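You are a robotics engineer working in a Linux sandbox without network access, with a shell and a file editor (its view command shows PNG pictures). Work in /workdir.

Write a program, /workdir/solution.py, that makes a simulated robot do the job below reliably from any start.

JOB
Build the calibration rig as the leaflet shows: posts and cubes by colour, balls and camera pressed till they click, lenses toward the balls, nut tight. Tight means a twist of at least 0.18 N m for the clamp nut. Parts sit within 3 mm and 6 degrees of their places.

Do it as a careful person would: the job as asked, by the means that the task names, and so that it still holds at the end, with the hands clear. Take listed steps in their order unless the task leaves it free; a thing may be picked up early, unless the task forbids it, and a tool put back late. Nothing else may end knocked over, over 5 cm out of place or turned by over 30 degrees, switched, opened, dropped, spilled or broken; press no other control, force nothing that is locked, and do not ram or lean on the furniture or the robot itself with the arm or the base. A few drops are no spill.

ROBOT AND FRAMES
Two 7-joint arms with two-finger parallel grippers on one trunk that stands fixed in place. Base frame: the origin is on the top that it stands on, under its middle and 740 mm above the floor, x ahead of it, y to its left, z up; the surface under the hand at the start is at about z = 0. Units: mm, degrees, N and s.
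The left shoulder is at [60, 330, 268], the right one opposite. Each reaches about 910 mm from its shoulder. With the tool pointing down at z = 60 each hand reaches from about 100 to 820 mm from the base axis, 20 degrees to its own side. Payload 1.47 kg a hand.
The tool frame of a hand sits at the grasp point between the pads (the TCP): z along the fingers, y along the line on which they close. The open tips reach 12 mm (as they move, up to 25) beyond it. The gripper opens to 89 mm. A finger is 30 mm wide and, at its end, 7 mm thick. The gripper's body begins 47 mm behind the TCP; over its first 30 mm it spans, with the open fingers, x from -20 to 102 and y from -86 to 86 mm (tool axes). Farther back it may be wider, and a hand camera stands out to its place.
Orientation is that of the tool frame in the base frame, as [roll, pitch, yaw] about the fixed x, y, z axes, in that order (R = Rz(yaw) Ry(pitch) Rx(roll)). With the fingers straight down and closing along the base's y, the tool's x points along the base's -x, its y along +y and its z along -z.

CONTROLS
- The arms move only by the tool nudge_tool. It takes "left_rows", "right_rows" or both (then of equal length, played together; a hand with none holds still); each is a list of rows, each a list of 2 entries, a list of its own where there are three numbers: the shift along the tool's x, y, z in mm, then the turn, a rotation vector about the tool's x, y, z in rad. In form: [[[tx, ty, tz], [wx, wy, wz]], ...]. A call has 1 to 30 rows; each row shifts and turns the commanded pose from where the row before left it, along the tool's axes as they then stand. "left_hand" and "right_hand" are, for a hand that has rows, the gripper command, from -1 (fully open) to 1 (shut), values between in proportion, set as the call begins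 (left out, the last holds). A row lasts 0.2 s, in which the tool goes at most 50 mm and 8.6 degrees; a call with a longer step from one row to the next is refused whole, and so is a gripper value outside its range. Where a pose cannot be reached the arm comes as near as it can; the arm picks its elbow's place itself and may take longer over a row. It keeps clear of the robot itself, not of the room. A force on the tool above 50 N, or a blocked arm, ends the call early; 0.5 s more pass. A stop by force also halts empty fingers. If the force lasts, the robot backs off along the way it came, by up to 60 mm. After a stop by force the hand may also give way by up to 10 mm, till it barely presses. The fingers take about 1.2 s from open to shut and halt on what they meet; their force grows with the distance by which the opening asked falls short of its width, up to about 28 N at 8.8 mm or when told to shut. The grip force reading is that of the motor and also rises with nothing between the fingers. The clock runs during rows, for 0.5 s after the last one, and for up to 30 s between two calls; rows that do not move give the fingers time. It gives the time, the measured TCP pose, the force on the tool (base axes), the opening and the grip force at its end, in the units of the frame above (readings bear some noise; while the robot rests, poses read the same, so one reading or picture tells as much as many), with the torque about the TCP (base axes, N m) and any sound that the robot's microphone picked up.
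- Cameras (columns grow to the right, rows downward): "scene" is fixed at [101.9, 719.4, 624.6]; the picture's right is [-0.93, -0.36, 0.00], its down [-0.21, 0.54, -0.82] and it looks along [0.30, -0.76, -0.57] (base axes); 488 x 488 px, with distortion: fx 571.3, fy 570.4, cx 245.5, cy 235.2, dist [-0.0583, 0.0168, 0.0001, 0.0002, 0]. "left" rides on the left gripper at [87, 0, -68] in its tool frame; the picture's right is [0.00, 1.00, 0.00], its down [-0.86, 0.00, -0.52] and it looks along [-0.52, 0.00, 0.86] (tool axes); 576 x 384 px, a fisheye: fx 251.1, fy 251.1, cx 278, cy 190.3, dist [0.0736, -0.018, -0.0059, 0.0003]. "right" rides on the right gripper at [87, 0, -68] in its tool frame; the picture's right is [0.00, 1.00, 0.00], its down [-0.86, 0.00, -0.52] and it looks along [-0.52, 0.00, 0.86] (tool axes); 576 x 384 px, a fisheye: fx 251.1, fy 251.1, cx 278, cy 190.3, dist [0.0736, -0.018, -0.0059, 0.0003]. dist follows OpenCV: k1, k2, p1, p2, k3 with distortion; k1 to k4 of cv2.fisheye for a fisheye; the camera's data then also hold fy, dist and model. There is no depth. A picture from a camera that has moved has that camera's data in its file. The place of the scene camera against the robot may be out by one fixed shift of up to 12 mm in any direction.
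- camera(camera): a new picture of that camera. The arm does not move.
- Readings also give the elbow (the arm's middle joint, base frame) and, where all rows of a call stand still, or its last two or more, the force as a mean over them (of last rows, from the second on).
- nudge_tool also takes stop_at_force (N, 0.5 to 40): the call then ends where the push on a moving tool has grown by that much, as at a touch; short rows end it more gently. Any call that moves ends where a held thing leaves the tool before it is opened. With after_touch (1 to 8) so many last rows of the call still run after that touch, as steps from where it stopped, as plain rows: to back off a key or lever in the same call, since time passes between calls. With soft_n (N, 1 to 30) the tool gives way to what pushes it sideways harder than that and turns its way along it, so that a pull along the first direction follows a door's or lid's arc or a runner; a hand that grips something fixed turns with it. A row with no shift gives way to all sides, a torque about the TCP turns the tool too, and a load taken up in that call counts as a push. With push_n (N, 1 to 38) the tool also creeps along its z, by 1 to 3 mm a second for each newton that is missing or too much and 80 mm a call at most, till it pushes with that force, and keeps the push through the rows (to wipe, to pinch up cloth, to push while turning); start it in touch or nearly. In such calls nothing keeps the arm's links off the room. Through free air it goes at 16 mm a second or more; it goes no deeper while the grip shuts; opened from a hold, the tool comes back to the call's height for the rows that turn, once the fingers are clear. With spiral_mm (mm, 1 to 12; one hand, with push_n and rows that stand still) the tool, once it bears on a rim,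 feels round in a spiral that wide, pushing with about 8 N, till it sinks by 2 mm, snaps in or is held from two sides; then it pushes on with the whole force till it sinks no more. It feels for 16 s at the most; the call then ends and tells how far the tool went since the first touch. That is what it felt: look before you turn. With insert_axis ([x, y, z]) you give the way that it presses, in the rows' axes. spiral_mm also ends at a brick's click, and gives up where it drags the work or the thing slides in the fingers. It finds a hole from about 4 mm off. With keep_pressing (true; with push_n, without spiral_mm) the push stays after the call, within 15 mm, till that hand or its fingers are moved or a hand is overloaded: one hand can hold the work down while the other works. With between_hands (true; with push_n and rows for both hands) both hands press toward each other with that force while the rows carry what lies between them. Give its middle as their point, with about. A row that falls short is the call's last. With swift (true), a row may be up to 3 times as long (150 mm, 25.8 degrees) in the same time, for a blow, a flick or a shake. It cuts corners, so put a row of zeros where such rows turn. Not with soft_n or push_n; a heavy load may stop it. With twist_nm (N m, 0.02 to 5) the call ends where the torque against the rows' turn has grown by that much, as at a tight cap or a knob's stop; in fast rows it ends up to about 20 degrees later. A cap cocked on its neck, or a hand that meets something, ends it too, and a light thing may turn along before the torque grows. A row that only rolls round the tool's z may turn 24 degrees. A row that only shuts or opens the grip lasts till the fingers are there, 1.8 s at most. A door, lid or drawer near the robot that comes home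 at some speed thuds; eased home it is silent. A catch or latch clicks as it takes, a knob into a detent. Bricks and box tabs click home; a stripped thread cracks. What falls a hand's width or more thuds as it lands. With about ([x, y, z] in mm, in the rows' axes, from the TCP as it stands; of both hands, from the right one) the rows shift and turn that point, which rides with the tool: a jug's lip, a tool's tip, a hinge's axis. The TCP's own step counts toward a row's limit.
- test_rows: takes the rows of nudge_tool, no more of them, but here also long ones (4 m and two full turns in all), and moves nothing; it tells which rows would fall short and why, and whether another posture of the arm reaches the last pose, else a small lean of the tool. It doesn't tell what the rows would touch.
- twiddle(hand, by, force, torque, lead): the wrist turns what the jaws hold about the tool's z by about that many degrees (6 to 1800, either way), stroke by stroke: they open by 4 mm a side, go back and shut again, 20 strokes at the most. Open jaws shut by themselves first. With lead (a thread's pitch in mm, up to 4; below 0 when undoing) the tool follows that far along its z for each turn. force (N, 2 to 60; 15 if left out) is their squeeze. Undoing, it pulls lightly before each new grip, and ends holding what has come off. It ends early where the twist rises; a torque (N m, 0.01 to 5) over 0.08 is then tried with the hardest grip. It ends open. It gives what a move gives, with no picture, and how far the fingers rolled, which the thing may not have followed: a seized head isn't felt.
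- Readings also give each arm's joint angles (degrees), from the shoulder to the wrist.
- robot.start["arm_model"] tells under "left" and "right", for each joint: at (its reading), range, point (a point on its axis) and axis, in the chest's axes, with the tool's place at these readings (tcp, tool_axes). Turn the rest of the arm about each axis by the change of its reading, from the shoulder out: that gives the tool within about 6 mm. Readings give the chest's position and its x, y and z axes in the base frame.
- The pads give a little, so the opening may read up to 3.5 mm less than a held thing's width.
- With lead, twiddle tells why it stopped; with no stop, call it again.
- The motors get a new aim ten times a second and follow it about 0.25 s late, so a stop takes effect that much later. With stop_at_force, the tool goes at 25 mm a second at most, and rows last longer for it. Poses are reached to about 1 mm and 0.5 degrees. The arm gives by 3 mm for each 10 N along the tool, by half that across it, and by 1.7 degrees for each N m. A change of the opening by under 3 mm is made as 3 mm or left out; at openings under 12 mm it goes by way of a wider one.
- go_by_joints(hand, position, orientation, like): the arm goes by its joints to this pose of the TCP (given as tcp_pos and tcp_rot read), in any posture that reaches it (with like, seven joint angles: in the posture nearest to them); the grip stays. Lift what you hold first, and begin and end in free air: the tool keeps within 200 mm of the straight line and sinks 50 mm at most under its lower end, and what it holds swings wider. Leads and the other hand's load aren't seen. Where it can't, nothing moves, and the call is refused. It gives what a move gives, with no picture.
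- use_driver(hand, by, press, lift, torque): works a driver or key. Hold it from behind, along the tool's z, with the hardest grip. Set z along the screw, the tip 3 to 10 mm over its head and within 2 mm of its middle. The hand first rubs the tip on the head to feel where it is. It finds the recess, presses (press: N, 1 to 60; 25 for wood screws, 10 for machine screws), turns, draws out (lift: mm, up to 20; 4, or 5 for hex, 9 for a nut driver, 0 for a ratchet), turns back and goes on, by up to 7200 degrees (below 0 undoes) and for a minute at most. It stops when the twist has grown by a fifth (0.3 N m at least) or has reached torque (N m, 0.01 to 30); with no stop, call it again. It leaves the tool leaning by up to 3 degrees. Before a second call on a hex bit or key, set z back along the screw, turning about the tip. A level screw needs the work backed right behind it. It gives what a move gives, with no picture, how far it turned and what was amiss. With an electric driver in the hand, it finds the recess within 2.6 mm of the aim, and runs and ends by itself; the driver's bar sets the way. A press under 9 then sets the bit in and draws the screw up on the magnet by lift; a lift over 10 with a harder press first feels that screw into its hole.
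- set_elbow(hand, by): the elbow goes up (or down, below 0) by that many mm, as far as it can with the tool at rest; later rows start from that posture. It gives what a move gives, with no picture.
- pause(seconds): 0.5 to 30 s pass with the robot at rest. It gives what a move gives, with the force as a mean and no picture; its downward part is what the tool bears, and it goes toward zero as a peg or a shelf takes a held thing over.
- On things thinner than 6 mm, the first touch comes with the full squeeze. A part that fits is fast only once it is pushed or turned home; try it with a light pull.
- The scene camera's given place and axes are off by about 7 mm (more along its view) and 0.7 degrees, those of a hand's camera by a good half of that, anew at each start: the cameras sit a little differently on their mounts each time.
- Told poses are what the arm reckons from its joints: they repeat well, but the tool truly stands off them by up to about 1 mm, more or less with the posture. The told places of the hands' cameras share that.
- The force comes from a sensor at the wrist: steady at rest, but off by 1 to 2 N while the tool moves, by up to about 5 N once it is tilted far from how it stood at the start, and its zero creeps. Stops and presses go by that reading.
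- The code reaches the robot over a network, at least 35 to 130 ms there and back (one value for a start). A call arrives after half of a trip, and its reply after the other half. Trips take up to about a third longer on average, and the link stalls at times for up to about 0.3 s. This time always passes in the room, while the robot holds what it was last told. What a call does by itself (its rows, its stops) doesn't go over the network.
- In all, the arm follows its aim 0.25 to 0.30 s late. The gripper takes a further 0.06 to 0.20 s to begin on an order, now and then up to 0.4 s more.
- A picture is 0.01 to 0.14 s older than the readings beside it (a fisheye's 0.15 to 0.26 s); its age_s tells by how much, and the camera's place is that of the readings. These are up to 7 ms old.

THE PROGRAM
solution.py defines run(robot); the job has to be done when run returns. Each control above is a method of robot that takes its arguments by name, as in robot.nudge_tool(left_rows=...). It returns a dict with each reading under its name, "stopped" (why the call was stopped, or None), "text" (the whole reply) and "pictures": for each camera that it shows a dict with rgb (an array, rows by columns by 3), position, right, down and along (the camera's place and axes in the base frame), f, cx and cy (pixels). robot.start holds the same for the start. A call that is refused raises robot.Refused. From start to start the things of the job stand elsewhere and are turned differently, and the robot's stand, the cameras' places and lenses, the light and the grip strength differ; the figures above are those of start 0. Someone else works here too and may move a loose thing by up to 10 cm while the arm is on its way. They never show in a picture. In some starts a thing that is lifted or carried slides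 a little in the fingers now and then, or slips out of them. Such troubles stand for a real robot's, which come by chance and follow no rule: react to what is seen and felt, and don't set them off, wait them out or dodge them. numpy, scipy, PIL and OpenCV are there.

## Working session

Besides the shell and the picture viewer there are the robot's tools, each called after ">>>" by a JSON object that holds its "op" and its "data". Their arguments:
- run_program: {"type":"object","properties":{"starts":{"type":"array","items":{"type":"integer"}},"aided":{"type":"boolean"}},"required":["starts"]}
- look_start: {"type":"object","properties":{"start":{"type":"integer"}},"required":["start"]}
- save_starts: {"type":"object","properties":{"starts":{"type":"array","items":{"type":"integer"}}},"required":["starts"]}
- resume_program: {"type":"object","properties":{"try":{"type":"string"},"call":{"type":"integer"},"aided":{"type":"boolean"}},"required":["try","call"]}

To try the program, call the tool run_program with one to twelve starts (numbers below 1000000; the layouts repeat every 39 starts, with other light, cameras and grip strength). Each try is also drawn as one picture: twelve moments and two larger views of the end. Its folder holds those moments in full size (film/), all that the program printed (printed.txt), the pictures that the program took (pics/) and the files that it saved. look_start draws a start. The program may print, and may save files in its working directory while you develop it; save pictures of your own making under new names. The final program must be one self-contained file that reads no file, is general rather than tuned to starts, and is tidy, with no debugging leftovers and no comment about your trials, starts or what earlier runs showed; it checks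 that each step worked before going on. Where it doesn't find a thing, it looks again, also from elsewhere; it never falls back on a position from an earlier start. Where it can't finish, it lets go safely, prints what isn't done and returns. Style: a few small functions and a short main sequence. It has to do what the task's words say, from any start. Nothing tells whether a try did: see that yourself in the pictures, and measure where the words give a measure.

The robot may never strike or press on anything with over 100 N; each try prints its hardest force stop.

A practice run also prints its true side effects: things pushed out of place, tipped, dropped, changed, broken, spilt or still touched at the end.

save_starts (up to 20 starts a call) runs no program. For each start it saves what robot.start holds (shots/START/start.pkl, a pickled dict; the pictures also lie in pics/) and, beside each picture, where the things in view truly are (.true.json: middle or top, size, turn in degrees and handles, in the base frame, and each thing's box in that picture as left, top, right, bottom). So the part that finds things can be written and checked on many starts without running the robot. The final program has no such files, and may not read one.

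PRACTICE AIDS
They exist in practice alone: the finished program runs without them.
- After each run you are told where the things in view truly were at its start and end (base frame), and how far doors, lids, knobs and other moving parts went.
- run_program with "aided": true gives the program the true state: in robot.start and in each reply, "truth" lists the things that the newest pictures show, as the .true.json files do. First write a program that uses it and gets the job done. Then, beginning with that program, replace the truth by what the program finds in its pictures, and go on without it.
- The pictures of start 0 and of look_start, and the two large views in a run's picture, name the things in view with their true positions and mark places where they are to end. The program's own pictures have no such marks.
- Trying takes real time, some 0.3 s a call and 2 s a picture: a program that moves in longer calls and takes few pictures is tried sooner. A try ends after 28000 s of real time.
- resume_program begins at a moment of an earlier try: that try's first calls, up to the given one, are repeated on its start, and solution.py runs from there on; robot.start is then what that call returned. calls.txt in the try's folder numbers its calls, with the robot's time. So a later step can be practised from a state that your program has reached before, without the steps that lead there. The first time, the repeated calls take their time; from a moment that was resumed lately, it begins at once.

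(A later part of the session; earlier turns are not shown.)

```bash
cd /workdir; wc -l src/*.py; cat build.sh
```

```text
  245 src/a_shapes.py
  200 src/b_vision.py
  282 src/c_plan.py
  125 src/d_robot.py
  255 src/e_bench.py
  215 src/f_job.py
   77 src/z_debug.py
 1399 total
cd /workdir; if [ "$1" = final ]; then cat src/[a-y]_*.py > solution.py; else cat src/[a-y]_*.py src/z_debug.py $1 > solution.py; fi; python -m py_compile solution.py; date
```

```bash
cd /workdir; cat src/a_shapes.py src/b_vision.py
```

```text
"""Builds the calibration rig: mast, cubes, posts, balls, bracket, nut, camera.

Parts are found by matching their shapes to the pictures of the hand cameras. Grips are chosen
against a height map of the bench. Lengths are mm, angles degrees, poses 4 x 4 matrices.
"""
from contextlib import suppress
from dataclasses import dataclass, replace
from functools import cached_property, lru_cache
from itertools import product

import cv2
import numpy as np
from scipy.ndimage import map_coordinates, maximum_filter1d
from scipy.optimize import least_squares
from scipy.spatial import ConvexHull, cKDTree
from scipy.spatial.transform import Rotation


# ---------------------------------------------------------------- geometry

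UP = np.array([0.0, 0.0, 1.0])


def pose(x=0, y=0, z=0, yaw=0, pitch=0, roll=0):
    frame = np.eye(4)
    frame[:3, :3] = Rotation.from_euler("xyz", [roll, pitch, yaw], degrees=True).as_matrix()
    frame[:3, 3] = x, y, z
    return frame


def motion(steps):
    """The poses for rows of three shifts and a rotation vector."""
    steps = np.asarray(steps, float)
    frames = np.tile(np.eye(4), steps.shape[:-1] + (1, 1))
    frames[..., :3, :3] = Rotation.from_rotvec(steps[..., 3:], degrees=True).as_matrix()
    frames[..., :3, 3] = steps[..., :3]
    return frames


def carry(frames, points):
    return np.asarray(points, float) @ np.swapaxes(frames[..., :3, :3], -1, -2) + frames[..., None, :3, 3]


def dot(a, b):
    return (a * b).sum(-1)


def norm(vectors):
    return np.linalg.norm(vectors, axis=-1)


def unit(vectors):
    return vectors / (norm(vectors)[..., None] + 1e-9)


def across(vectors, axes):
    """The direction of what is left of the vectors at right angles to the axes."""
    return unit(vectors - axes * dot(vectors, axes)[..., None])


def angle(a, b):
    return np.degrees(np.arccos(np.clip(dot(unit(a), unit(b)), -1, 1)))


def directions(count):
    height = np.linspace(-1, 1, 2 * count + 1)[1::2]
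    turn, ring = 2.39996 * np.arange(count), np.sqrt(1 - height ** 2)
    return np.stack([ring * np.cos(turn), ring * np.sin(turn), height], 1)


# ---------------------------------------------------------------- shapes

HUES = dict(red=2, orange=23, yellow=42, green=131, blue=220, purple=270)
COLOURS = [*HUES, "dark", "grey", "white", "any"]
SIGHTS = cKDTree(directions(240))


@dataclass
class Solid:
    """A convex piece of one colour."""
    corners: np.ndarray
    colour: str = "any"

    def at(self, frame):
        return Solid(carry(frame, self.corners), self.colour)

    @cached_property
    def hull(self):
        return ConvexHull(self.corners)

    @cached_property
    def planes(self):
        return np.unique(self.hull.equations.round(5), axis=0)

    def hides(self, points, eye):
        rate = (eye - points) @ self.planes[:, :3].T + 1e-9
        crossing = -(points @ self.planes[:, :3].T + self.planes[:, 3] + 0.02) / rate
        return np.where(rate < 0, crossing, 0).max(1) < np.where(rate > 0, crossing, 1).min(1)

    def edge_samples(self, spacing):
        """Rows of point, direction and the normals of the faces on either side."""
        normals = self.hull.equations[:, :3]
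        for (face, k), other in np.ndenumerate(self.hull.neighbors):
            a, b = self.corners[np.delete(self.hull.simplices[face], k)]
            if face < other and normals[face] @ normals[other] < 0.99999 and norm(b - a) > 0.8:
                for t in np.linspace(0, 1, 2 * int(norm(b - a) / spacing + 1) + 1)[1::2]:
                    yield [*a + t * (b - a), *unit(b - a), *normals[face], *normals[other], -1]

    def face_samples(self, spacing):
        random = np.random.default_rng(0)
        faces = self.corners[self.hull.simplices]
        area = norm(np.cross(faces[:, 1] - faces[:, 0], faces[:, 2] - faces[:, 0]))
        for face in random.choice(len(faces), int(4 * area.sum() ** 0.5 / spacing), p=area / area.sum()):
            normal = self.hull.equations[face, :3]
            yield [*random.dirichlet([2, 2, 2]) @ faces[face], 0, 0, 0, *normal, *normal, COLOURS.index(self.colour)]


def box(x, y, z, colour="any"):
    """A block; each side is given by its two ends or by half its length."""
    return Solid(np.array(list(product(*[(-s, s) if np.isscalar(s) else s for s in (x, y, z)])), float), colour)


def rod(radius, z, colour="any", sides=20):
    turns = np.arange(sides) * 2 * np.pi / sides
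    return Solid(np.array([(radius * np.cos(t), radius * np.sin(t), end) for t in turns for end in z]), colour)


class Shape:
    """Convex pieces, with sample points on their edges and faces."""

    def __init__(self, solids, spacing=3.0, middle=None):
        self.solids = solids
        self.corners = np.vstack([solid.corners for solid in solids])
        self.middle = np.array(middle or (self.corners.min(0) + self.corners.max(0)) / 2)
        self.radius = norm(self.corners - self.middle).max()
        rows = np.array([row for s in solids for row in (*s.edge_samples(spacing), *s.face_samples(spacing))])
        self.points, self.along, self.colour = rows[:, :3], rows[:, 3:6], rows[:, 12].astype(int)
        self.normals = rows[:, 6:9], rows[:, 9:12]

    def centre(self, frames):
        return carry(frames, [self.middle])[..., 0, :]

    def moved(self, frames, steps, axes=np.eye(3)):
        """The frames after steps about the shape's middle, given in these axes."""
        shift = motion(np.concatenate([steps[..., :3] @ axes.T, steps[..., 3:] @ axes.T], -1))
        result = shift @ frames
        result[..., :3, 3] += self.centre(frames) + shift[..., :3, 3] - self.centre(result)
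        return result

    def visible(self, eye):
        """The samples that show well from there, and how squarely; of a round surface's edges, the outline only."""
        first, second = [dot(unit(eye - self.points), normal) for normal in self.normals]
        smooth = (dot(*self.normals) > 0.8) & (self.colour < 0)
        facing = np.where(smooth, first * second < 0, np.maximum(first, second))
        shown = np.flatnonzero(facing > 0.15)
        for solid in self.solids:
            shown = shown[~solid.hides(self.points[shown], eye)]
        return shown, facing[shown]

    @cached_property
    def aspects(self):
        """For each line of sight, a fixed number of edge samples and of face samples."""
        shown = [self.visible(self.middle + (140 + 2 * self.radius) * sight) for sight in SIGHTS.data]
        return [np.array([self.select(samples, facing * ((self.colour[samples] < 0) == edges), count) for samples, facing in shown])
                for edges, count in ((True, 64), (False, 32))]

    def select(self, samples, weights, count):
        """An even choice of the samples in which the rarer colours get a larger share."""
        share = np.cumsum(weights * np.bincount(self.colour[samples] + 1)[self.colour[samples] + 1] ** -0.6)
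        return samples[np.searchsorted(share, (np.arange(count) + 0.5) * share[-1] / count)]


SOCKETS = dict(red=[(113, 40), (-25, -58)], yellow=[(-25, 58), (45, -58)], blue=[(45, 58), (113, -40)])
PEGS = dict(orange=(-90, 56), green=(-90, -56))
POST_LENGTH = dict(red=46, yellow=66, blue=86)
MAST_X, PLATE_TOP = -108, 12


def base_shape():
    solids = [box(134.6, 79.6, (0, 12), "dark"), box(15.1, 15.1, (12, 34), "grey").at(pose(MAST_X))]
    solids += [box(6, 6, (11.9, 12.3), "white").at(pose(12 * i - 8, 12 * j - 18))
               for i in range(7) for j in range(4) if (i + j) % 2 == 0]
    solids += [rod(11.2, (12, 26), colour).at(pose(*xy)) for colour in SOCKETS for xy in SOCKETS[colour]]
    for colour, xy in PEGS.items():
        solids += [s.at(pose(*xy)) for s in (box(14.2, 14.2, (11.9, 12.6), colour), box(5, 5, (12, 26), colour))]
    return Shape(solids, 5.0)


def leaflet_shape():
    """The lowest strip of the leaning sheet, with its two pictures."""
    marks = [box(210, (0, 93), (-0.5, 0), "white"), box((42, 158), (11, 79), (0, 0.3), "dark"),
             box((-200, 0), (7.5, 94), (-0.1, 0.1), "white"), box((0, 200), (7.5, 94), (-0.1, 0.1), "white")]
    return Shape([solid.at(pose(z=5, yaw=-90, roll=60)) for solid in marks], 8.0)


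def mast_shape():
    stripes = [box((9.9, 10.2), 3, (2, 108), "grey").at(pose(yaw=yaw)) for yaw in range(0, 360, 90)]
    return Shape([box(10, 10, (0, 110), "grey"), rod(3, (110, 126), "grey", 12), *stripes])


def post_shape(colour):
    length = POST_LENGTH[colour]
    return Shape([rod(6, (0, length), colour), rod(3, (length, length + 6), sides=12)])


def ball_shape():
    return Shape([Solid(12.1 * directions(200) + 20 * UP, "white"), rod(7, (0, 12), "dark", 14)], middle=(0, 0, 20))


def cube_shape(colour):
    tag = [box(12.2, 12.2, (16.9, 17.1), "dark"), box(7.5, 7.5, (17, 17.2), "grey"), box(2.8, 2.8, (17, 17.3), "dark")]
    faces = [pose(z=17)] + [pose(z=17, yaw=yaw, pitch=90) for yaw in range(0, 360, 90)]
    return Shape([box(17, 17, (0, 34), colour), box(5.3, 5.3, (-0.1, 0.1)), *[s.at(f) for f in faces for s in tag]])


def bracket_shape():
    return Shape([box((-16, 58), 28, (8, 14), "purple"), box(13.5, 13.5, (0, 8), "purple"), rod(3.5, (13.9, 14.1), "dark"),
                  box((24.5, 55.5), 26.5, (14, 18), "purple"), box((27.5, 52.5), 23.5, (17.9, 18.1), "purple")])


def nut_shape():
    return Shape([rod(14.5, (4, 17), "dark", 8), rod(3, (16.9, 17.1), "dark", 12), rod(6, (0, 4), sides=12)])


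def camera_shape():
    lenses = [rod(5.5, (12, 16), "dark").at(pose(0, y, 17, pitch=90)) for y in (-12, 12)]
    return Shape([box(12, 23, (0, 30), "white"), box((11.9, 12.3), 20, (8, 26), "dark"), *lenses], middle=(0, 0, 15))


def tip_reach(width):
    """How far the finger tips stand out beyond the TCP at this opening."""
    return np.sqrt(55 ** 2 - (width / 2 - 9) ** 2) - 30


def fingers(width):
    inner, tip = width / 2, tip_reach(width)
    link = Solid(np.vstack([box(9, (inner + 5, inner + 26), (tip - 60, tip - 40)).corners,
                            box(9, (10, 52 + 0.85 * inner), (-80, tip - 69)).corners]))
    finger = [box(15, (inner, inner + 7), (tip - 12, tip)), box(15, (inner, inner + 13), (tip - 62, tip - 12)), link]
    return [solid.at(pose(yaw=yaw)) for yaw in (0, 180) for solid in finger]


LENS = pose(87, 0, -68, yaw=90, roll=-31.2)
HAND = [box((-20, 28), 52, (-100, -47)), box(38, 52, (-146, -100)), box((-57, -33), 16, (-119, -79)),
        box((73, 108), 14, (-98, -61)), box((38, 85), 14, (-125, -88)), rod(46, (-290, -146), sides=12)]


# ---------------------------------------------------------------- vision

BINS = 8
ON_TABLE = np.array([1, 1, 0, 0, 0, 1.0])


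def ramp(values, zero, one):
    return np.clip((values - zero) / (one - zero), 0, 1)


def spread(image, radius):
    return cv2.dilate(image, cv2.getStructuringElement(cv2.MORPH_ELLIPSE, (2 * radius + 1,) * 2))


class Camera:
    """What a hand camera makes of the bench's grey, and how it sits off its told place."""

    def __init__(self, picture):
        self.grey = np.median(picture["rgb"][:150, 90:480].reshape(-1, 3), 0).astype(np.float32)
        self.mount = np.eye(4)


class View:
    """One picture of a hand camera; in the hand's own shade, white may look dark."""

    def __init__(self, picture, camera, opening, shaded=False):
        self.picture, self.camera, self.shaded, self.maps = picture, camera, shaded, {}
        self.told = np.eye(4)
        self.told[:3] = np.transpose([picture[key] for key in ("right", "down", "along", "position")])
        self.rgb = cv2.GaussianBlur(picture["rgb"] / camera.grey, (0, 0), 0.8)
        self.open = np.zeros(self.rgb.shape[:2], np.uint8)
        cv2.circle(self.open[2:335, 2:-2], (int(picture["cx"]), int(picture["cy"])), 275, 1, -1)
        self.blinds = []
        self.cover(fingers(opening), self.told @ np.linalg.inv(LENS))

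    def eye(self):
        return (self.told @ self.camera.mount)[:3, 3]

    def project(self, points, change=np.eye(4)):
        frame, lens = self.told @ self.camera.mount @ change, self.picture
        x, y, z = np.moveaxis((points - frame[:3, 3]) @ frame[:3, :3], -1, 0).astype(np.float32)
        aside = np.hypot(x, y) + 1e-6
        tilt = np.minimum(np.arctan2(aside, z), 1.5)
        scale = tilt * np.polyval(np.float32([*lens["dist"][::-1], 1]), tilt * tilt) / aside
        return np.stack([lens["cx"] + lens["f"] * scale * x, lens["cy"] + lens["fy"] * scale * y], -1)

    def cells(self, pixels):
        rows, columns = self.open.shape
        return (np.clip(pixels[..., 1] + 0.5, 0, rows - 1).astype(int),
                np.clip(pixels[..., 0] + 0.5, 0, columns - 1).astype(int))

    def shows(self, points):
        return self.open[self.cells(self.project(points))] > 0

    def cover(self, solids, frame):
        """Leaves out of all searches what these solids hide."""
        for solid in solids:
            self.blinds.append(solid.at(frame))
            cv2.fillConvexPoly(self.open, cv2.convexHull(self.project(self.blinds[-1].corners).astype(np.int32)), 0)
        self.maps.clear()

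    @cached_property
    def tone(self):
        return np.log(self.rgb + 0.3)

    @cached_property
    def features(self):
        """Picture layers: edges by their direction, then one for each colour."""
        dx, dy = [cv2.Sobel(self.tone, -1, *order, scale=1 / 8) for order in ((1, 0), (0, 1))]
        strength = np.sqrt((dx * dx + dy * dy).mean(2))
        slope = np.arctan2(2 * dot(dx, dy), dot(dx, dx) - dot(dy, dy)) / 2
        crest = cv2.Canny(*[(1e4 * strength * f(slope)).astype(np.int16) for f in (np.cos, np.sin)], 1, 1, L2gradient=True)
        grain = np.median(strength[self.open > 0])
        edge = (crest > 0) * ramp(strength, 1.5 * grain, 3 * grain + 0.008)
        layers = [edge * ramp(np.cos(2 * slope - 2 * np.pi * k / BINS), 0.45, 0.85) for k in range(BINS)]
        hue, depth, value = cv2.split(cv2.cvtColor(self.rgb, cv2.COLOR_RGB2HSV))
        plain = ramp(depth * value / (value + 0.1), 0.28, 0.15)
        layers += [(1 - plain) * ramp(abs((hue - own + 180) % 360 - 180), 13 + own / 20, 7) for own in HUES.values()]
        layers += [ramp(value, 0.8, 0.55), plain, plain * ramp(value + self.shaded, 0.35, 0.75), plain * 0 + 1]
        return (np.stack(layers) * 255).astype(np.uint8)

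    def evidence(self, slack):
        """What a sample earns at each pixel if it may be that many pixels off; edges in clutter earn less."""
        if slack not in self.maps:
            near = np.stack([spread(layer, slack) for layer in self.features]) / np.float32(2.55)
            near[:BINS] -= [cv2.blur(layer, (10 * slack + 31,) * 2) * 0.8 + 12 for layer in near[:BINS]]
            near[BINS:] -= np.array([60] * len(HUES) + [85, 100, 100, 100])[:, None, None]
            self.maps[slack] = (near * self.open).astype(np.int8)
        return self.maps[slack]


def view_score(shape, frames, view, slack):
    """How well the picture agrees with the shape at each frame, and how much of the shape it shows."""
    sight = view.eye() - shape.centre(frames)
    aspect = SIGHTS.query(unit(np.einsum("nij,ni->nj", frames[:, :3, :3], sight)))[1]
    edges, faces = [samples[aspect] for samples in shape.aspects]
    pixels = slack * view.picture["f"] / np.median(norm(sight))
    evidence = view.evidence(int(2 ** np.clip(np.round(np.log2(pixels)), 0, 3)))
    start = view.project(carry(frames, shape.points[edges]))
    along = view.project(carry(frames, shape.points[edges] + shape.along[edges])) - start
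    slope = np.round(np.arctan2(along[..., 0], -along[..., 1]) * BINS / np.pi).astype(int) % BINS
    patches = view.cells(view.project(carry(frames, shape.points[faces])))
    earned = evidence[(slope, *view.cells(start))].mean(1) + evidence[(BINS + shape.colour[faces], *patches)].mean(1)
    return earned / 100, view.open[view.cells(start)].mean(1)


def score(shape, frames, views, slack=0.7):
    """How well the views agree with the shape at each frame; the nearest count most."""
    centres = shape.centre(frames)
    nearness = np.array([(view.shows(centres) + 0.1) / norm(centres - view.eye()) ** 4 for view in views])
    earned, shown = np.zeros((2, len(frames)))
    for view, weight in zip(views, nearness / nearness.max(0)):
        for batch in filter(len, np.array_split(np.flatnonzero(weight > 0.3), len(frames) // 5000 + 1)):
            gain, share = view_score(shape, frames[batch], view, slack)
            earned[batch] += weight[batch] * gain
            shown[batch] += weight[batch] * share
    return earned / np.maximum(shown + 0.2, 0.8)


def leaders(shape, frames, scores, count, apart):
    """The best frames that differ from one another."""
    order = np.argsort(-scores)[:60 * count]
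    marks = carry(frames[order], shape.middle + shape.radius * np.eye(3) / 2).reshape(len(order), -1)
    chosen = []
    while len(order) and len(chosen) < count:
        chosen.append(order[0])
        other = norm(marks - marks[0]) > 2 * apart
        order, marks = order[other], marks[other]
    return frames[chosen]


def search(shape, frames, views, slack, freedom=ON_TABLE, axes=np.eye(3), count=16):
    """Narrows frames that are up to slack off down to the best few, best first."""
    random = np.random.default_rng(0)
    stride = freedom * np.repeat([1, 70 / min(shape.radius, 100)], 3)
    frames = leaders(shape, frames, score(shape, frames, views, slack), count, 2 * slack)
    while slack > 0.7:
        steps = random.uniform(-1, 1, (len(frames) * 40, 6)) * stride * slack
        steps[::40] = 0
        trials = shape.moved(np.repeat(frames, 40, 0), steps, axes)
        slack *= 0.6
        scores = score(shape, trials, views, slack).reshape(-1, 40)
        frames = trials[40 * np.arange(len(frames)) + scores.argmax(1)][np.argsort(-scores.max(1))]
    return frames


def edge_marks(shape, frame, view, reach):
    """The shape's edge points, with their normals in the picture and where along these an edge lies."""
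    shown, _ = shape.visible(carry(np.linalg.inv(frame), [view.eye()])[0])
    shown = shown[shape.colour[shown] < 0]
    for solid in view.blinds:
        shown = shown[~solid.hides(carry(frame, shape.points[shown]), view.eye())]
    start = view.project(carry(frame, shape.points[shown]))
    normal = unit(view.project(carry(frame, shape.points[shown] + shape.along[shown])) - start)[:, ::-1] * (1, -1)
    offsets = np.arange(-reach - 0.75, reach + 1, 0.5)
    line = start[:, None] + normal[:, None] * offsets[:, None].astype(np.float32)
    profile = np.stack([map_coordinates(layer, line.T[::-1], order=1, cval=np.nan).T for layer in cv2.split(view.rgb)], -1)
    rise = np.nan_to_num(norm(np.diff(profile, axis=1)) / (profile.mean((1, 2))[:, None] + 0.3))
    rise = (rise + np.roll(rise, 1, 1) + np.roll(rise, -1, 1)) / 3
    before, here, after, middles = rise[:, :-2], rise[:, 1:-1], rise[:, 2:], offsets[1:-2] + 0.25
    merit = (here > before) * (here >= after) * np.sqrt(ramp(here, 0.01, 0.15)) * np.exp(-(middles / reach) ** 2)
    best = np.arange(len(shown)), merit.argmax(1)
    offset = middles[best[1]] + 0.25 * (before - after)[best] / np.minimum((before + after - 2 * here)[best], -1e-6)
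    weight = ramp(merit[best], 0, 0.5)
    return shape.points[shown], normal, dot(start, normal) + np.clip(offset, -reach, reach), weight


def fit(shape, frame, views, leeway, axes=np.eye(3), reach=3):
    """Moves the frame, within about the leeway, till the shape's edges lie on those seen."""
    def misses(trial):
        moved = shape.moved(frame, trial * leeway, axes)
        return np.concatenate([dot(view.project(carry(moved, points)), normal) - edge
                               for view, (points, normal, edge, _) in zip(views, marks)])

    values = np.zeros(6)
    for span in (reach, reach, 2, 2):
        marks = [edge_marks(shape, shape.moved(frame, values * leeway, axes), view, span) for view in views]
        miss, step = misses(values), np.zeros(6)
        slopes = np.stack([(misses(values + nudge) - miss) / 0.1 for nudge in 0.1 * np.eye(6)], 1)
        for _ in range(5):
            weight = np.concatenate([mark[3] for mark in marks]) / (1 + ((miss + slopes @ step) * 2 / span) ** 2) ** 2
            step = -np.linalg.solve((slopes.T * weight) @ slopes + np.eye(6), (slopes.T * weight) @ miss + values)
        values = values + step
    return shape.moved(frame, values * leeway, axes)


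def fit_mount(shape, frames, views):
    """The camera's mount and the one frame that explain where the shape appears in each view."""
    points = [shape.corners[view.shows(carry(frame, shape.corners))] for frame, view in zip(frames, views)]

    def misses(values):
        common, change = frames[0] @ motion(values[6:]), motion(values[:6])
        pixels = [(view.project(carry(common, shown), change) - view.project(carry(frame, shown))).ravel()
                  for frame, view, shown in zip(frames, views, points)]
        return np.concatenate([*pixels, values[:6] * np.repeat([0.5, 5], 3), common[2, [0, 1, 3]] * (3000, 3000, 10)])

    values = least_squares(lambda x: misses(x - 10), np.full(12, 10.0), diff_step=1e-3).x - 10
    return views[0].camera.mount @ motion(values[:6]), frames[0] @ motion(values[6:])
```

```bash
cd /workdir; cat src/c_plan.py src/d_robot.py
```

```text
# ---------------------------------------------------------------- parts and grips

DOWN = pose(pitch=180)
PLAY = 16
# Where on the pads a part may sit: off their middle, back from their tips, and what that costs.
PAD_SPOTS = [(0, 20, 0), (0, 13, 0.2), (0, 9, 0.5), (0, 6, 1), (0, 4, 3),
             (8, 7, 1), (-8, 7, 1), (11.5, 3.5, 4), (-11.5, 3.5, 4)]


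@dataclass(eq=False)
class Kind:
    """A sort of part: its seats on the base, how deep it goes in, and how it lies and is held."""
    name: str
    shape: Shape
    seats: list
    depth: float
    symmetry: int
    hold: tuple
    jaws: tuple = ((0, 0),)
    rests: tuple = ((0, 0),)
    falls: tuple = ((90, 0),)
    finish: str = ""

    @cached_property
    def turns(self):
        return np.array([pose(yaw=360 * k / self.symmetry) for k in range(self.symmetry)])

    def stances(self, rests, step=20):
        """The part at rest on z = 0 with its middle over the origin, by pitch and roll, at all yaws."""
        frames = np.array([pose(yaw=yaw, pitch=pitch, roll=roll) for pitch, roll in rests
                           for yaw in np.arange(0, 360 if pitch % 180 else 360 / self.symmetry, step)])
        frames[:, :2, 3] = -self.shape.centre(frames)[:, :2]
        frames[:, 2, 3] = -carry(frames, self.shape.corners)[..., 2].min(1)
        return frames

    @cached_property
    def grips(self):
        """Tool poses in the part's frame, with the width held and a cost for each."""
        grips = []
        for yaw, roll in self.jaws:
            jaw = pose(*self.hold, yaw=yaw, roll=roll)
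            span = carry(np.linalg.inv(jaw), self.shape.corners)[:, 1]
            width = np.ptp(span).round(1)
            grips += [(jaw @ pose(pitch=pitch) @ pose(-aside, span.max() - width / 2, back - tip_reach(width)), width, cost)
                      for pitch in range(0, 360, 10) for aside, back, cost in PAD_SPOTS]
        return [np.array(column) for column in zip(*grips)]


ROUND = 24
MAST = Kind("mast", mast_shape(), [pose(MAST_X, 0, PLATE_TOP)], 22, 4, (0, 0, 92))
CUBES = [Kind(f"{colour} cube", cube_shape(colour), [pose(*xy, PLATE_TOP)], 14, 4, (0, 0, 21), falls=((90, 0), (180, 0)))
         for colour, xy in PEGS.items()]
POSTS = [Kind(f"{colour} post", post_shape(colour), [pose(*xy, PLATE_TOP) for xy in SOCKETS[colour]], 14, ROUND,
              (0, 0, POST_LENGTH[colour] - 12)) for colour in ("blue", "yellow", "red")]
BALL = Kind("ball", ball_shape(), [pose(*xy, PLATE_TOP + POST_LENGTH[c]) for c in SOCKETS for xy in SOCKETS[c]], 6, ROUND,
            (0, 0, 20), jaws=[(0, roll) for roll in (0, 40, -40, 75, -75)], rests=((77, 0), (0, 0), (100, 0)),
            falls=((30, 0), (55, 0), (135, 0), (170, 0)), finish="click")
BRACKET = Kind("bracket", bracket_shape(), [pose(MAST_X, 0, 114)], 16, 1, (8, 0, 11), jaws=((0, 0), (180, 0)),
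               falls=((180, 0),))
NUT = Kind("nut", nut_shape(), [pose(MAST_X, 0, 128)], 10, 8, (0, 0, 12), jaws=((22.5, 0),), falls=((90, 0), (180, 0)),
           finish="twist")
CAMERA = Kind("camera", camera_shape(), [pose(MAST_X + 40, 0, 128)], 4, 1, (0, 0, 20),
              jaws=((0, 0), (180, 0), (0, 90), (0, -90)), falls=((90, 0), (-90, 0), (180, 0), (0, 90), (0, -90)),
              finish="click")
ORDER = [MAST, *CUBES, *POSTS, BALL, BRACKET, NUT, CAMERA]
BASE, LEAFLET = base_shape(), leaflet_shape()
STAND = [box(22, 22, (-3, 0), "grey"), box(15, 15, (0, 18), "grey")]
MAST_IN_STAND = replace(MAST, shape=Shape(MAST.shape.solids + STAND))
TRAY = Shape([box(68, 42, (0, 7), "grey"),
              *[rod(8.2, (6.9, 7.1)).at(pose(x, y)) for x in (-52, 0, 52) for y in (-28, 28)]])


# ---------------------------------------------------------------- room to move

SHOULDER = dict(left=np.array([60.0, 330, 268]), right=np.array([60.0, -330, 268]))
OTHER = dict(left="right", right="left")
TRUNK = [rod(48, (0, 115)).at(pose(-15)), box((-130, 62), 27, (0, 115)), box((-150, 10), 22, (0, 600))]
ARM_FEET = [solid.at(pose(x, y)) for x, y, _ in SHOULDER.values() for solid in (rod(64, (0, 14)), rod(54, (0, 200)))]
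RACK = [box(68, 42, (0, 17)), box(81, 8, (0, 6))]
EASEL = [box((x - 2, x + 10), 212, (0, 23 + 1.73 * x)) for x in range(0, 160, 10)]
WALL = box((165, 600), 1500, (0, 900))
CRUISING = 4


class Heights:
    """The tops of all things on a grid, grown sideways and upward by a ladder of margins."""
    CORNER, CELL, SIZE = np.array([-400, -950]), 2, (700, 950)
    MARGINS = [(2, 1), (6, 2), (18, 12), (50, 50), (26, 22)]

    def __init__(self, solids):
        tops = np.zeros(self.SIZE, np.float32)
        for solid in sorted(solids, key=lambda solid: solid.corners[:, 2].max()):
            outline = ((solid.corners[:, :2] - self.CORNER) / self.CELL)[:, ::-1].round().astype(np.int32)
            cv2.fillConvexPoly(tops, cv2.convexHull(outline), solid.corners[:, 2].max())
        self.tops = np.stack([spread(tops, side // self.CELL) + up for side, up in self.MARGINS])
        self.tops[CRUISING] = np.maximum(self.tops[CRUISING], 110)

    def gap(self, points, margin):
        """How far the points lie above the tops."""
        cells = np.clip((points[..., :2] - self.CORNER) / self.CELL + 0.5, 0, np.subtract(self.SIZE, 1)).astype(int)
        return points[..., 2] - self.tops[margin, cells[..., 0], cells[..., 1]]


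def shell(solids, spacing):
    """Points all over the solids' surfaces."""
    points = []
    for solid in solids:
        ends = zip(solid.corners.min(0), solid.corners.max(0))
        grid = np.array(list(product(*[np.linspace(low, high, int((high - low) / spacing) + 2) for low, high in ends])))
        outside = (grid @ solid.planes[:, :3].T + solid.planes[:, 3]).max(1)
        points += [solid.corners, grid[(outside < 0.1) & (outside > -0.6 * spacing)]]
    return np.unique(np.vstack(points).round(2), axis=0)


@lru_cache
def hand_points(width, play=PLAY):
    """Points on a hand that closes to this width, with the margin that each has to keep."""
    wide = min(width + play, 89)
    tips = shell(fingers(width) + fingers(wide), 12)
    points = np.vstack([tips, shell(HAND, 19)])
    return points, (points[:, 2] < -20).astype(int)


def arm_shape(hand, places, pointing):
    """Wrist point, forearm direction and the side the hand is offset to, with the elbow up."""
    side = across((places - SHOULDER[hand]) * (1, 1, 0), pointing)
    for _ in range(5):
        wrist = places - 247 * pointing - 76 * side
        line = wrist - SHOULDER[hand]
        dip = np.arccos(np.clip((norm(line) ** 2 + 351.2 ** 2 - 297.7 ** 2) / (702.4 * norm(line)), -1, 1)) + 0.22
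        forearm = unit(line) * np.cos(dip)[:, None] - across(UP, unit(line)) * np.sin(dip)[:, None]
        side = across(forearm, pointing)
    return wrist, forearm, side


def arm_cost(hand, tools, heights):
    """How awkward the tool poses are for this arm; infinite where it can't or mustn't go."""
    places, pointing = tools[:, :3, 3], tools[:, :3, 2]
    wrist, forearm, side = arm_shape(hand, places, pointing)
    line = wrist - SHOULDER[hand]
    bend, roll = angle(forearm, pointing), angle(side, tools[:, :3, 0])
    twist = angle(np.cross(forearm, pointing), np.cross(UP, line))
    limb = np.stack([places, places - 120 * pointing, wrist + 76 * side, wrist, wrist - 100 * forearm, wrist - 200 * forearm])
    apart = norm((limb - SHOULDER[OTHER[hand]])[..., :2]).min(0)
    strain = np.stack([ramp(norm(line[:, :2]), 230, 150), ramp(norm(line), 520, 615), ramp(bend, 30, 12), ramp(bend, 120, 150),
                       ramp(twist, 60, 100), ramp(roll, 60, 160), ramp(apart, 280, 200),
                       ramp(heights.gap(limb[2:], 3).min(0), 30, 0)])
    return np.where(strain.max(0) < 1, (strain ** 2).sum(0), np.inf)


def tool_cost(tools, widths, heights, hands):
    """For each hand, what it costs to put the tool at these poses; infinite where it would touch."""
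    tilt, slant = angle(tools[:, :3, 2], -UP), abs(90 - angle(tools[:, :3, 1], UP))
    cost = np.full((len(hands), len(tools)), np.inf)
    for width in np.unique(widths):
        tips = carry(tools, fingers(width)[0].corners * (1, 0, 1))
        fair = np.flatnonzero((widths == width) & (tilt < 62) & (slant < 10) & (tips[..., 2].min(1) > 1))
        cost[:, fair] = [arm_cost(hand, tools[fair], heights) for hand in hands]
        fair = fair[np.isfinite(cost[:, fair]).any(0)]
        points, margins = hand_points(width)
        for batch in np.array_split(fair, len(fair) // 1000 + 1):
            placed = carry(tools[batch], points)
            touch, near = [heights.gap(placed, margins + more).min(1) < 0 for more in (0, 1)]
            walled = heights.gap(placed, 2).min(1) < -300
            cost[:, batch] += np.where(touch | walled, np.inf, 0.6 * near)
    return cost + (tilt / 40) ** 2 + tilt / 60 + slant / 4


def grip_cost(kind, frames, heights, hands, grips):
    """The cost of holding the part at these frames, by frame, hand, turn of the part and grip."""
    tools = (frames[:, None] @ kind.turns)[:, :, None] @ grips[0]
    level = (tools[..., 2, 2] < -0.4) & (abs(tools[..., 2, 1]) < 0.2)
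    cost = np.full((len(hands), *level.shape), np.inf)
    cost[:, level] = tool_cost(tools[level], np.broadcast_to(grips[1], level.shape)[level], heights, hands)
    return np.swapaxes(cost, 0, 1) + grips[2] / 2


def rest_frames(kind, near, heights):
    """Ways to lay the part down at a few bare places between the arms."""
    spots = np.array(list(product(range(160, 520, 15), range(-330, 331, 15), [0])), float)
    ring = rod(kind.shape.radius + 5, (13,)).corners
    room = sum((heights.gap(spots[:, None] + ring * (k, k, 1), 2) > 0).all(1) / 2 ** k for k in (0, 0.5, 1, 1.5, 2, 3))
    chosen = []
    for spot in spots[np.argsort(norm(spots - near) - 300 * room)]:
        bare = (heights.gap(spot + np.vstack([ring, ring * (0.4, 0.4, 1)]), 2) > 0).all()
        if bare and all(norm(spot - other) > 130 for other in chosen):
            chosen.append(spot)
    stances = kind.stances(kind.rests[:2] if kind is BALL else kind.rests + kind.falls, 45)
    return np.reshape([pose(*spot) @ stance for spot in chosen[:3] for stance in stances], (-1, 4, 4))


@dataclass
class Plan:
    """Take the part with this grip at source and carry it to target: its seat, or a place to grip it anew."""
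    hand: str
    grip: np.ndarray
    width: float
    source: np.ndarray
    target: np.ndarray
    seated: bool
    cost: float


def plan_move(kind, frame, seat, heights, hands, noise):
    """The cheapest way to the seat; where no grip serves both ends, the first leg of one by way of the bench."""
    frames, grips = np.array([frame, seat]), kind.grips
    costs = grip_cost(kind, frames, heights, hands, grips)
    costs[0] += np.random.default_rng(int(100 * noise)).uniform(0, noise, costs[0].shape)
    if kind.finish == "twist":
        costs[1][..., (grips[0][:, 2, 2] > -0.995) | (norm(grips[0][:, :2, 3]) > 3)] = np.inf
    legs = np.zeros(1)
    if not (costs.min(2).sum(0) < 7).any():
        frames = np.concatenate([frames, rest_frames(kind, frame[:3, 3], heights)])
        costs = np.concatenate([costs, grip_cost(kind, frames[2:], heights, hands, grips)])
        legs = np.array([0] + [np.inf] * (len(frames) - 2))
        for _ in range(3):
            onward = (costs[1:].min(2) + legs[:, None, None]).min(0)
            legs[1:] = (costs[2:].min(2) + onward).min((1, 2)) + 2
    total = costs[0].min(1) + costs[1:].min(2) + legs[:, None, None] + 0.3 * np.arange(len(hands))[:, None]
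    end, hand, grip = np.unravel_index(total.argmin(), total.shape)
    source, target = [frames[k] @ kind.turns[costs[k, hand, :, grip].argmin()] for k in (0, end + 1)]
    return Plan(hands[hand], grips[0][grip], grips[1][grip], source, target, end == 0, total.min())


def best_target(kind, plan, frames, heights):
    """Where among these frames the held part can best be put, or None."""
    cost = grip_cost(kind, frames, heights, [plan.hand], [plan.grip[None], plan.width, 0])[:, 0, :, 0]
    if np.isfinite(cost).any():
        frame, turn = np.unravel_index(cost.argmin(), cost.shape)
        return frames[frame] @ kind.turns[turn]


def viewpoint(target, distance, heights, hand, outline, taken):
    """A tool pose that shows the target aslant, from another side than the views already taken."""
    aim = pose(pitch=-25)[:3, 2]
    yaws, pitches, stretches = np.array(list(product(range(0, 360, 15), (0, -16, 20), (1, 1.25, 1.6, 2.1)))).T
    tools = np.array([pose(*target, yaw=yaw, pitch=pitch) @ DOWN @ pose(*-(LENS[:3, 3] + distance * stretch * aim))
                      for yaw, pitch, stretch in zip(yaws, pitches, stretches)])
    sights = (tools @ LENS)[:, :3, 3] - target
    hidden = (heights.gap(target + sights[:, None] * np.linspace(0.25, 1, 40)[:, None], 1) < 0).any(1)
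    cramped = heights.gap(carry(tools, outline), CRUISING).min(1) < 0
    alike = sum(ramp(angle(sights, view.eye() - target), 70, 0) for view in taken)
    cost = arm_cost(hand, tools, heights) + abs(angle(sights, UP) - 41) / 20
    cost += 3 * stretches + 4 * hidden + 5 * alike + np.where(cramped, np.inf, 0)
    return tools[cost.argmin()] if np.isfinite(cost).any() else None


def to_polar(hand, tool):
    """Bearing, distance and height from the shoulder, the tool's lean as seen from there, and the wrist's roll."""
    x, y, _ = tool[:3, 3] - SHOULDER[hand]
    bearing, side = np.arctan2(y, x), arm_shape(hand, tool[None, :3, 3], tool[None, :3, 2])[2][0]
    lean = Rotation.from_rotvec(-bearing * UP).apply(tool[:3, 2])
    return np.array([bearing, np.hypot(x, y), tool[2, 3], *lean, np.arctan2(-side @ tool[:3, 1], side @ tool[:3, 0])])


def from_polar(hand, rows):
    bearing, distance, height, roll = rows[:, [0, 1, 2, 6]].T
    places = np.stack([distance * np.cos(bearing), distance * np.sin(bearing), height], 1) + SHOULDER[hand] * (1, 1, 0)
    pointing = unit(Rotation.from_rotvec(bearing[:, None] * UP).apply(rows[:, 3:6]))
    side = arm_shape(hand, places, pointing)[2]
    front = side * np.cos(roll)[:, None] + np.cross(pointing, side) * np.sin(roll)[:, None]
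    tools = np.tile(np.eye(4), (len(rows), 1, 1))
    tools[:, :3] = np.stack([front, np.cross(pointing, front), pointing, places], -1)
    return tools


def route(hand, start, goal, heights, points):
    """Tool poses that go up, round the shoulder and over all things till above the goal; or None."""
    first, last = to_polar(hand, start), to_polar(hand, goal)
    count = int(max(abs(last - first) * (10, 0.025, 0.025, 8, 8, 8, 6))) + 2
    for farthest in (900, 420, 280):
        middle, sweep = np.linspace(first, last, count), min(abs(last - first)[0], 3) / 2
        chord = middle[:, 1] * np.cos(sweep) / np.cos(np.linspace(-sweep, sweep, count))
        middle[:, 1] = np.clip(chord, 280 * (count > 3), farthest)
        legs = [np.linspace(a, b, int(abs(b - a)[1] / 35 + 1.9)) for a, b in ((first, middle[0]), (middle[-1], last))]
        tools = from_polar(hand, np.vstack([legs[0], middle[1:-1], legs[1]]))
        lift = maximum_filter1d(np.clip(-heights.gap(carry(tools, points), CRUISING).min(1), 0, None), 3)
        tools[:, 2, 3] = np.minimum(tools[:, 2, 3] + lift, 380)
        if heights.gap(carry(tools, points), 0 if farthest == 280 else 2).min() > 0:
            return tools


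# ---------------------------------------------------------------- the arms

STILL = [[0, 0, 0], [0, 0, 0]]


class Setback(Exception):
    """A step didn't work out."""


class Lost(Exception):
    """A part has gone astray near this place."""

    def __init__(self, reason, place):
        super().__init__(reason)
        self.place = place


class Arms:
    """The robot's controls for whichever hand is at work; the other waits at its side."""

    def __init__(self, robot):
        self.robot, self.state, self.hand = robot, robot.start, "right"
        self.load, self.least_width, self.clicked = None, 0, False
        self.cameras = {hand: Camera(robot.start["pictures"][hand]) for hand in SHOULDER}

    def read(self, name):
        return self.state[f"{self.hand}_{name}"]

    def tool(self):
        return pose(*self.read("tcp_pos"), *self.read("tcp_rot")[::-1])

    def above(self, tool):
        return self.read("tcp_pos")[2] - tool[2, 3]

    def call(self, control, **arguments):
        try:
            self.state = getattr(self.robot, control)(**arguments)
        except self.robot.Refused as refusal:
            raise Setback(f"refused: {refusal}")
        self.clicked |= any(word in self.state["text"].partition("heard")[2] for word in ("snap", "click"))
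        if self.load is not None and (self.read("width") < self.least_width or "left the tool" in str(self.state["stopped"])):
            self.let_go(2 * self.least_width + PLAY)
            raise Lost("it slipped out of the fingers", self.tool()[:3, 3])
        return self.state["stopped"]

    def nudge(self, rows, **options):
        return self.call("nudge_tool", **{f"{self.hand}_rows": rows}, **options)

    def move(self, *tools, step=45, **options):
        """Goes straight through these poses; returns why it stopped early, if it did."""
        rows = []
        for start, end in zip((self.tool(), *tools), tools):
            change = np.linalg.inv(start) @ end
            turn = Rotation.from_matrix(change[:3, :3]).as_rotvec()
            count = int(max(norm(change[:3, 3]) / step, norm(turn) / 0.145)) + 1
            rows += [[Rotation.from_rotvec(-turn * k / count).apply(change[:3, 3] / count).tolist(), (turn / count).tolist()]
                     for k in range(count)]
        for first in range(0, len(rows), 30):
            if self.nudge(rows[first:first + 30], **options):
                return self.state["stopped"]

    def settle(self, tool):
        """Goes to a pose close by and makes sure of being there."""
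        for _ in range(3):
            if norm(self.tool()[:3, 3] - tool[:3, 3]) > 0.3 or angle(self.tool()[:3, :3], tool[:3, :3]).max() > 0.5:
                self.move(tool, step=15)
        if norm(self.tool()[:3, 3] - tool[:3, 3]) > 2:
            raise Setback("the hand fell short of its pose")

    def outline(self):
        """Points on the hand and on what it holds, in the tool's frame."""
        points = hand_points(min(round(self.read("width")), 89), 0)[0]
        return points if self.load is None else np.vstack([points, self.load])

    def way_to(self, goal, heights):
        return route(self.hand, self.tool(), goal, heights, self.outline())

    def raise_elbow(self):
        """Takes out the twist that the upper arm gathers, which would let the elbow sink."""
        joints = self.read("joint angles")
        if abs(joints[2]) > 25:
            with suppress(Setback):
                self.call("go_by_joints", hand=self.hand, position=self.read("tcp_pos"), orientation=self.read("tcp_rot"),
                          like=[joints[0] + joints[2] * np.cos(np.radians(joints[1])).item(), joints[1], 0, *joints[3:]])

    def travel(self, goal, heights):
        way = self.way_to(goal, heights)
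        if way is None:
            raise Setback("the arm has no free way")
        for leg in np.array_split([*way, goal], len(way) // 8 + 1):
            stopped = self.move(*leg, step=45 if self.load is None else 25)
            if stopped or norm((self.tool() - leg[-1])[:3, 3]) > 12:
                raise Setback(f"the arm didn't get there: {stopped or 'out of reach'}")
            if (leg[-1] != goal).any():
                self.raise_elbow()

    def set_opening(self, opening):
        self.nudge([STILL], **{f"{self.hand}_hand": float(max(1 - opening / 44.5, -1))})

    def let_go(self, opening):
        self.load = None
        self.set_opening(opening)
        self.move(pose(z=45) @ self.tool(), step=15)

    def view(self, shaded):
        self.call("pause", seconds=0.5)
        picture = self.robot.camera(camera=self.hand)["pictures"][self.hand]
        return View(picture, self.cameras[self.hand], self.read("width"), shaded)

    def around(self, bearings, distance, height, roll, heights):
        """Those upright poses round the shoulder that the hand can get to; angles count toward its own side."""
        side = np.radians(np.sign(SHOULDER[self.hand][1]))
        tools = from_polar(self.hand, np.array([(side * b, distance, height, 0, 0, -1, side * roll) for b in bearings]))
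        return (tool for tool in tools if self.way_to(tool, heights) is not None)

    def park(self, heights):
        for tool in self.around(range(90, -46, -15), 360, 290, 0, heights):
            return self.travel(tool, heights)

    def use(self, hand, heights):
        if hand != self.hand:
            self.park(heights)
            self.hand = hand
```

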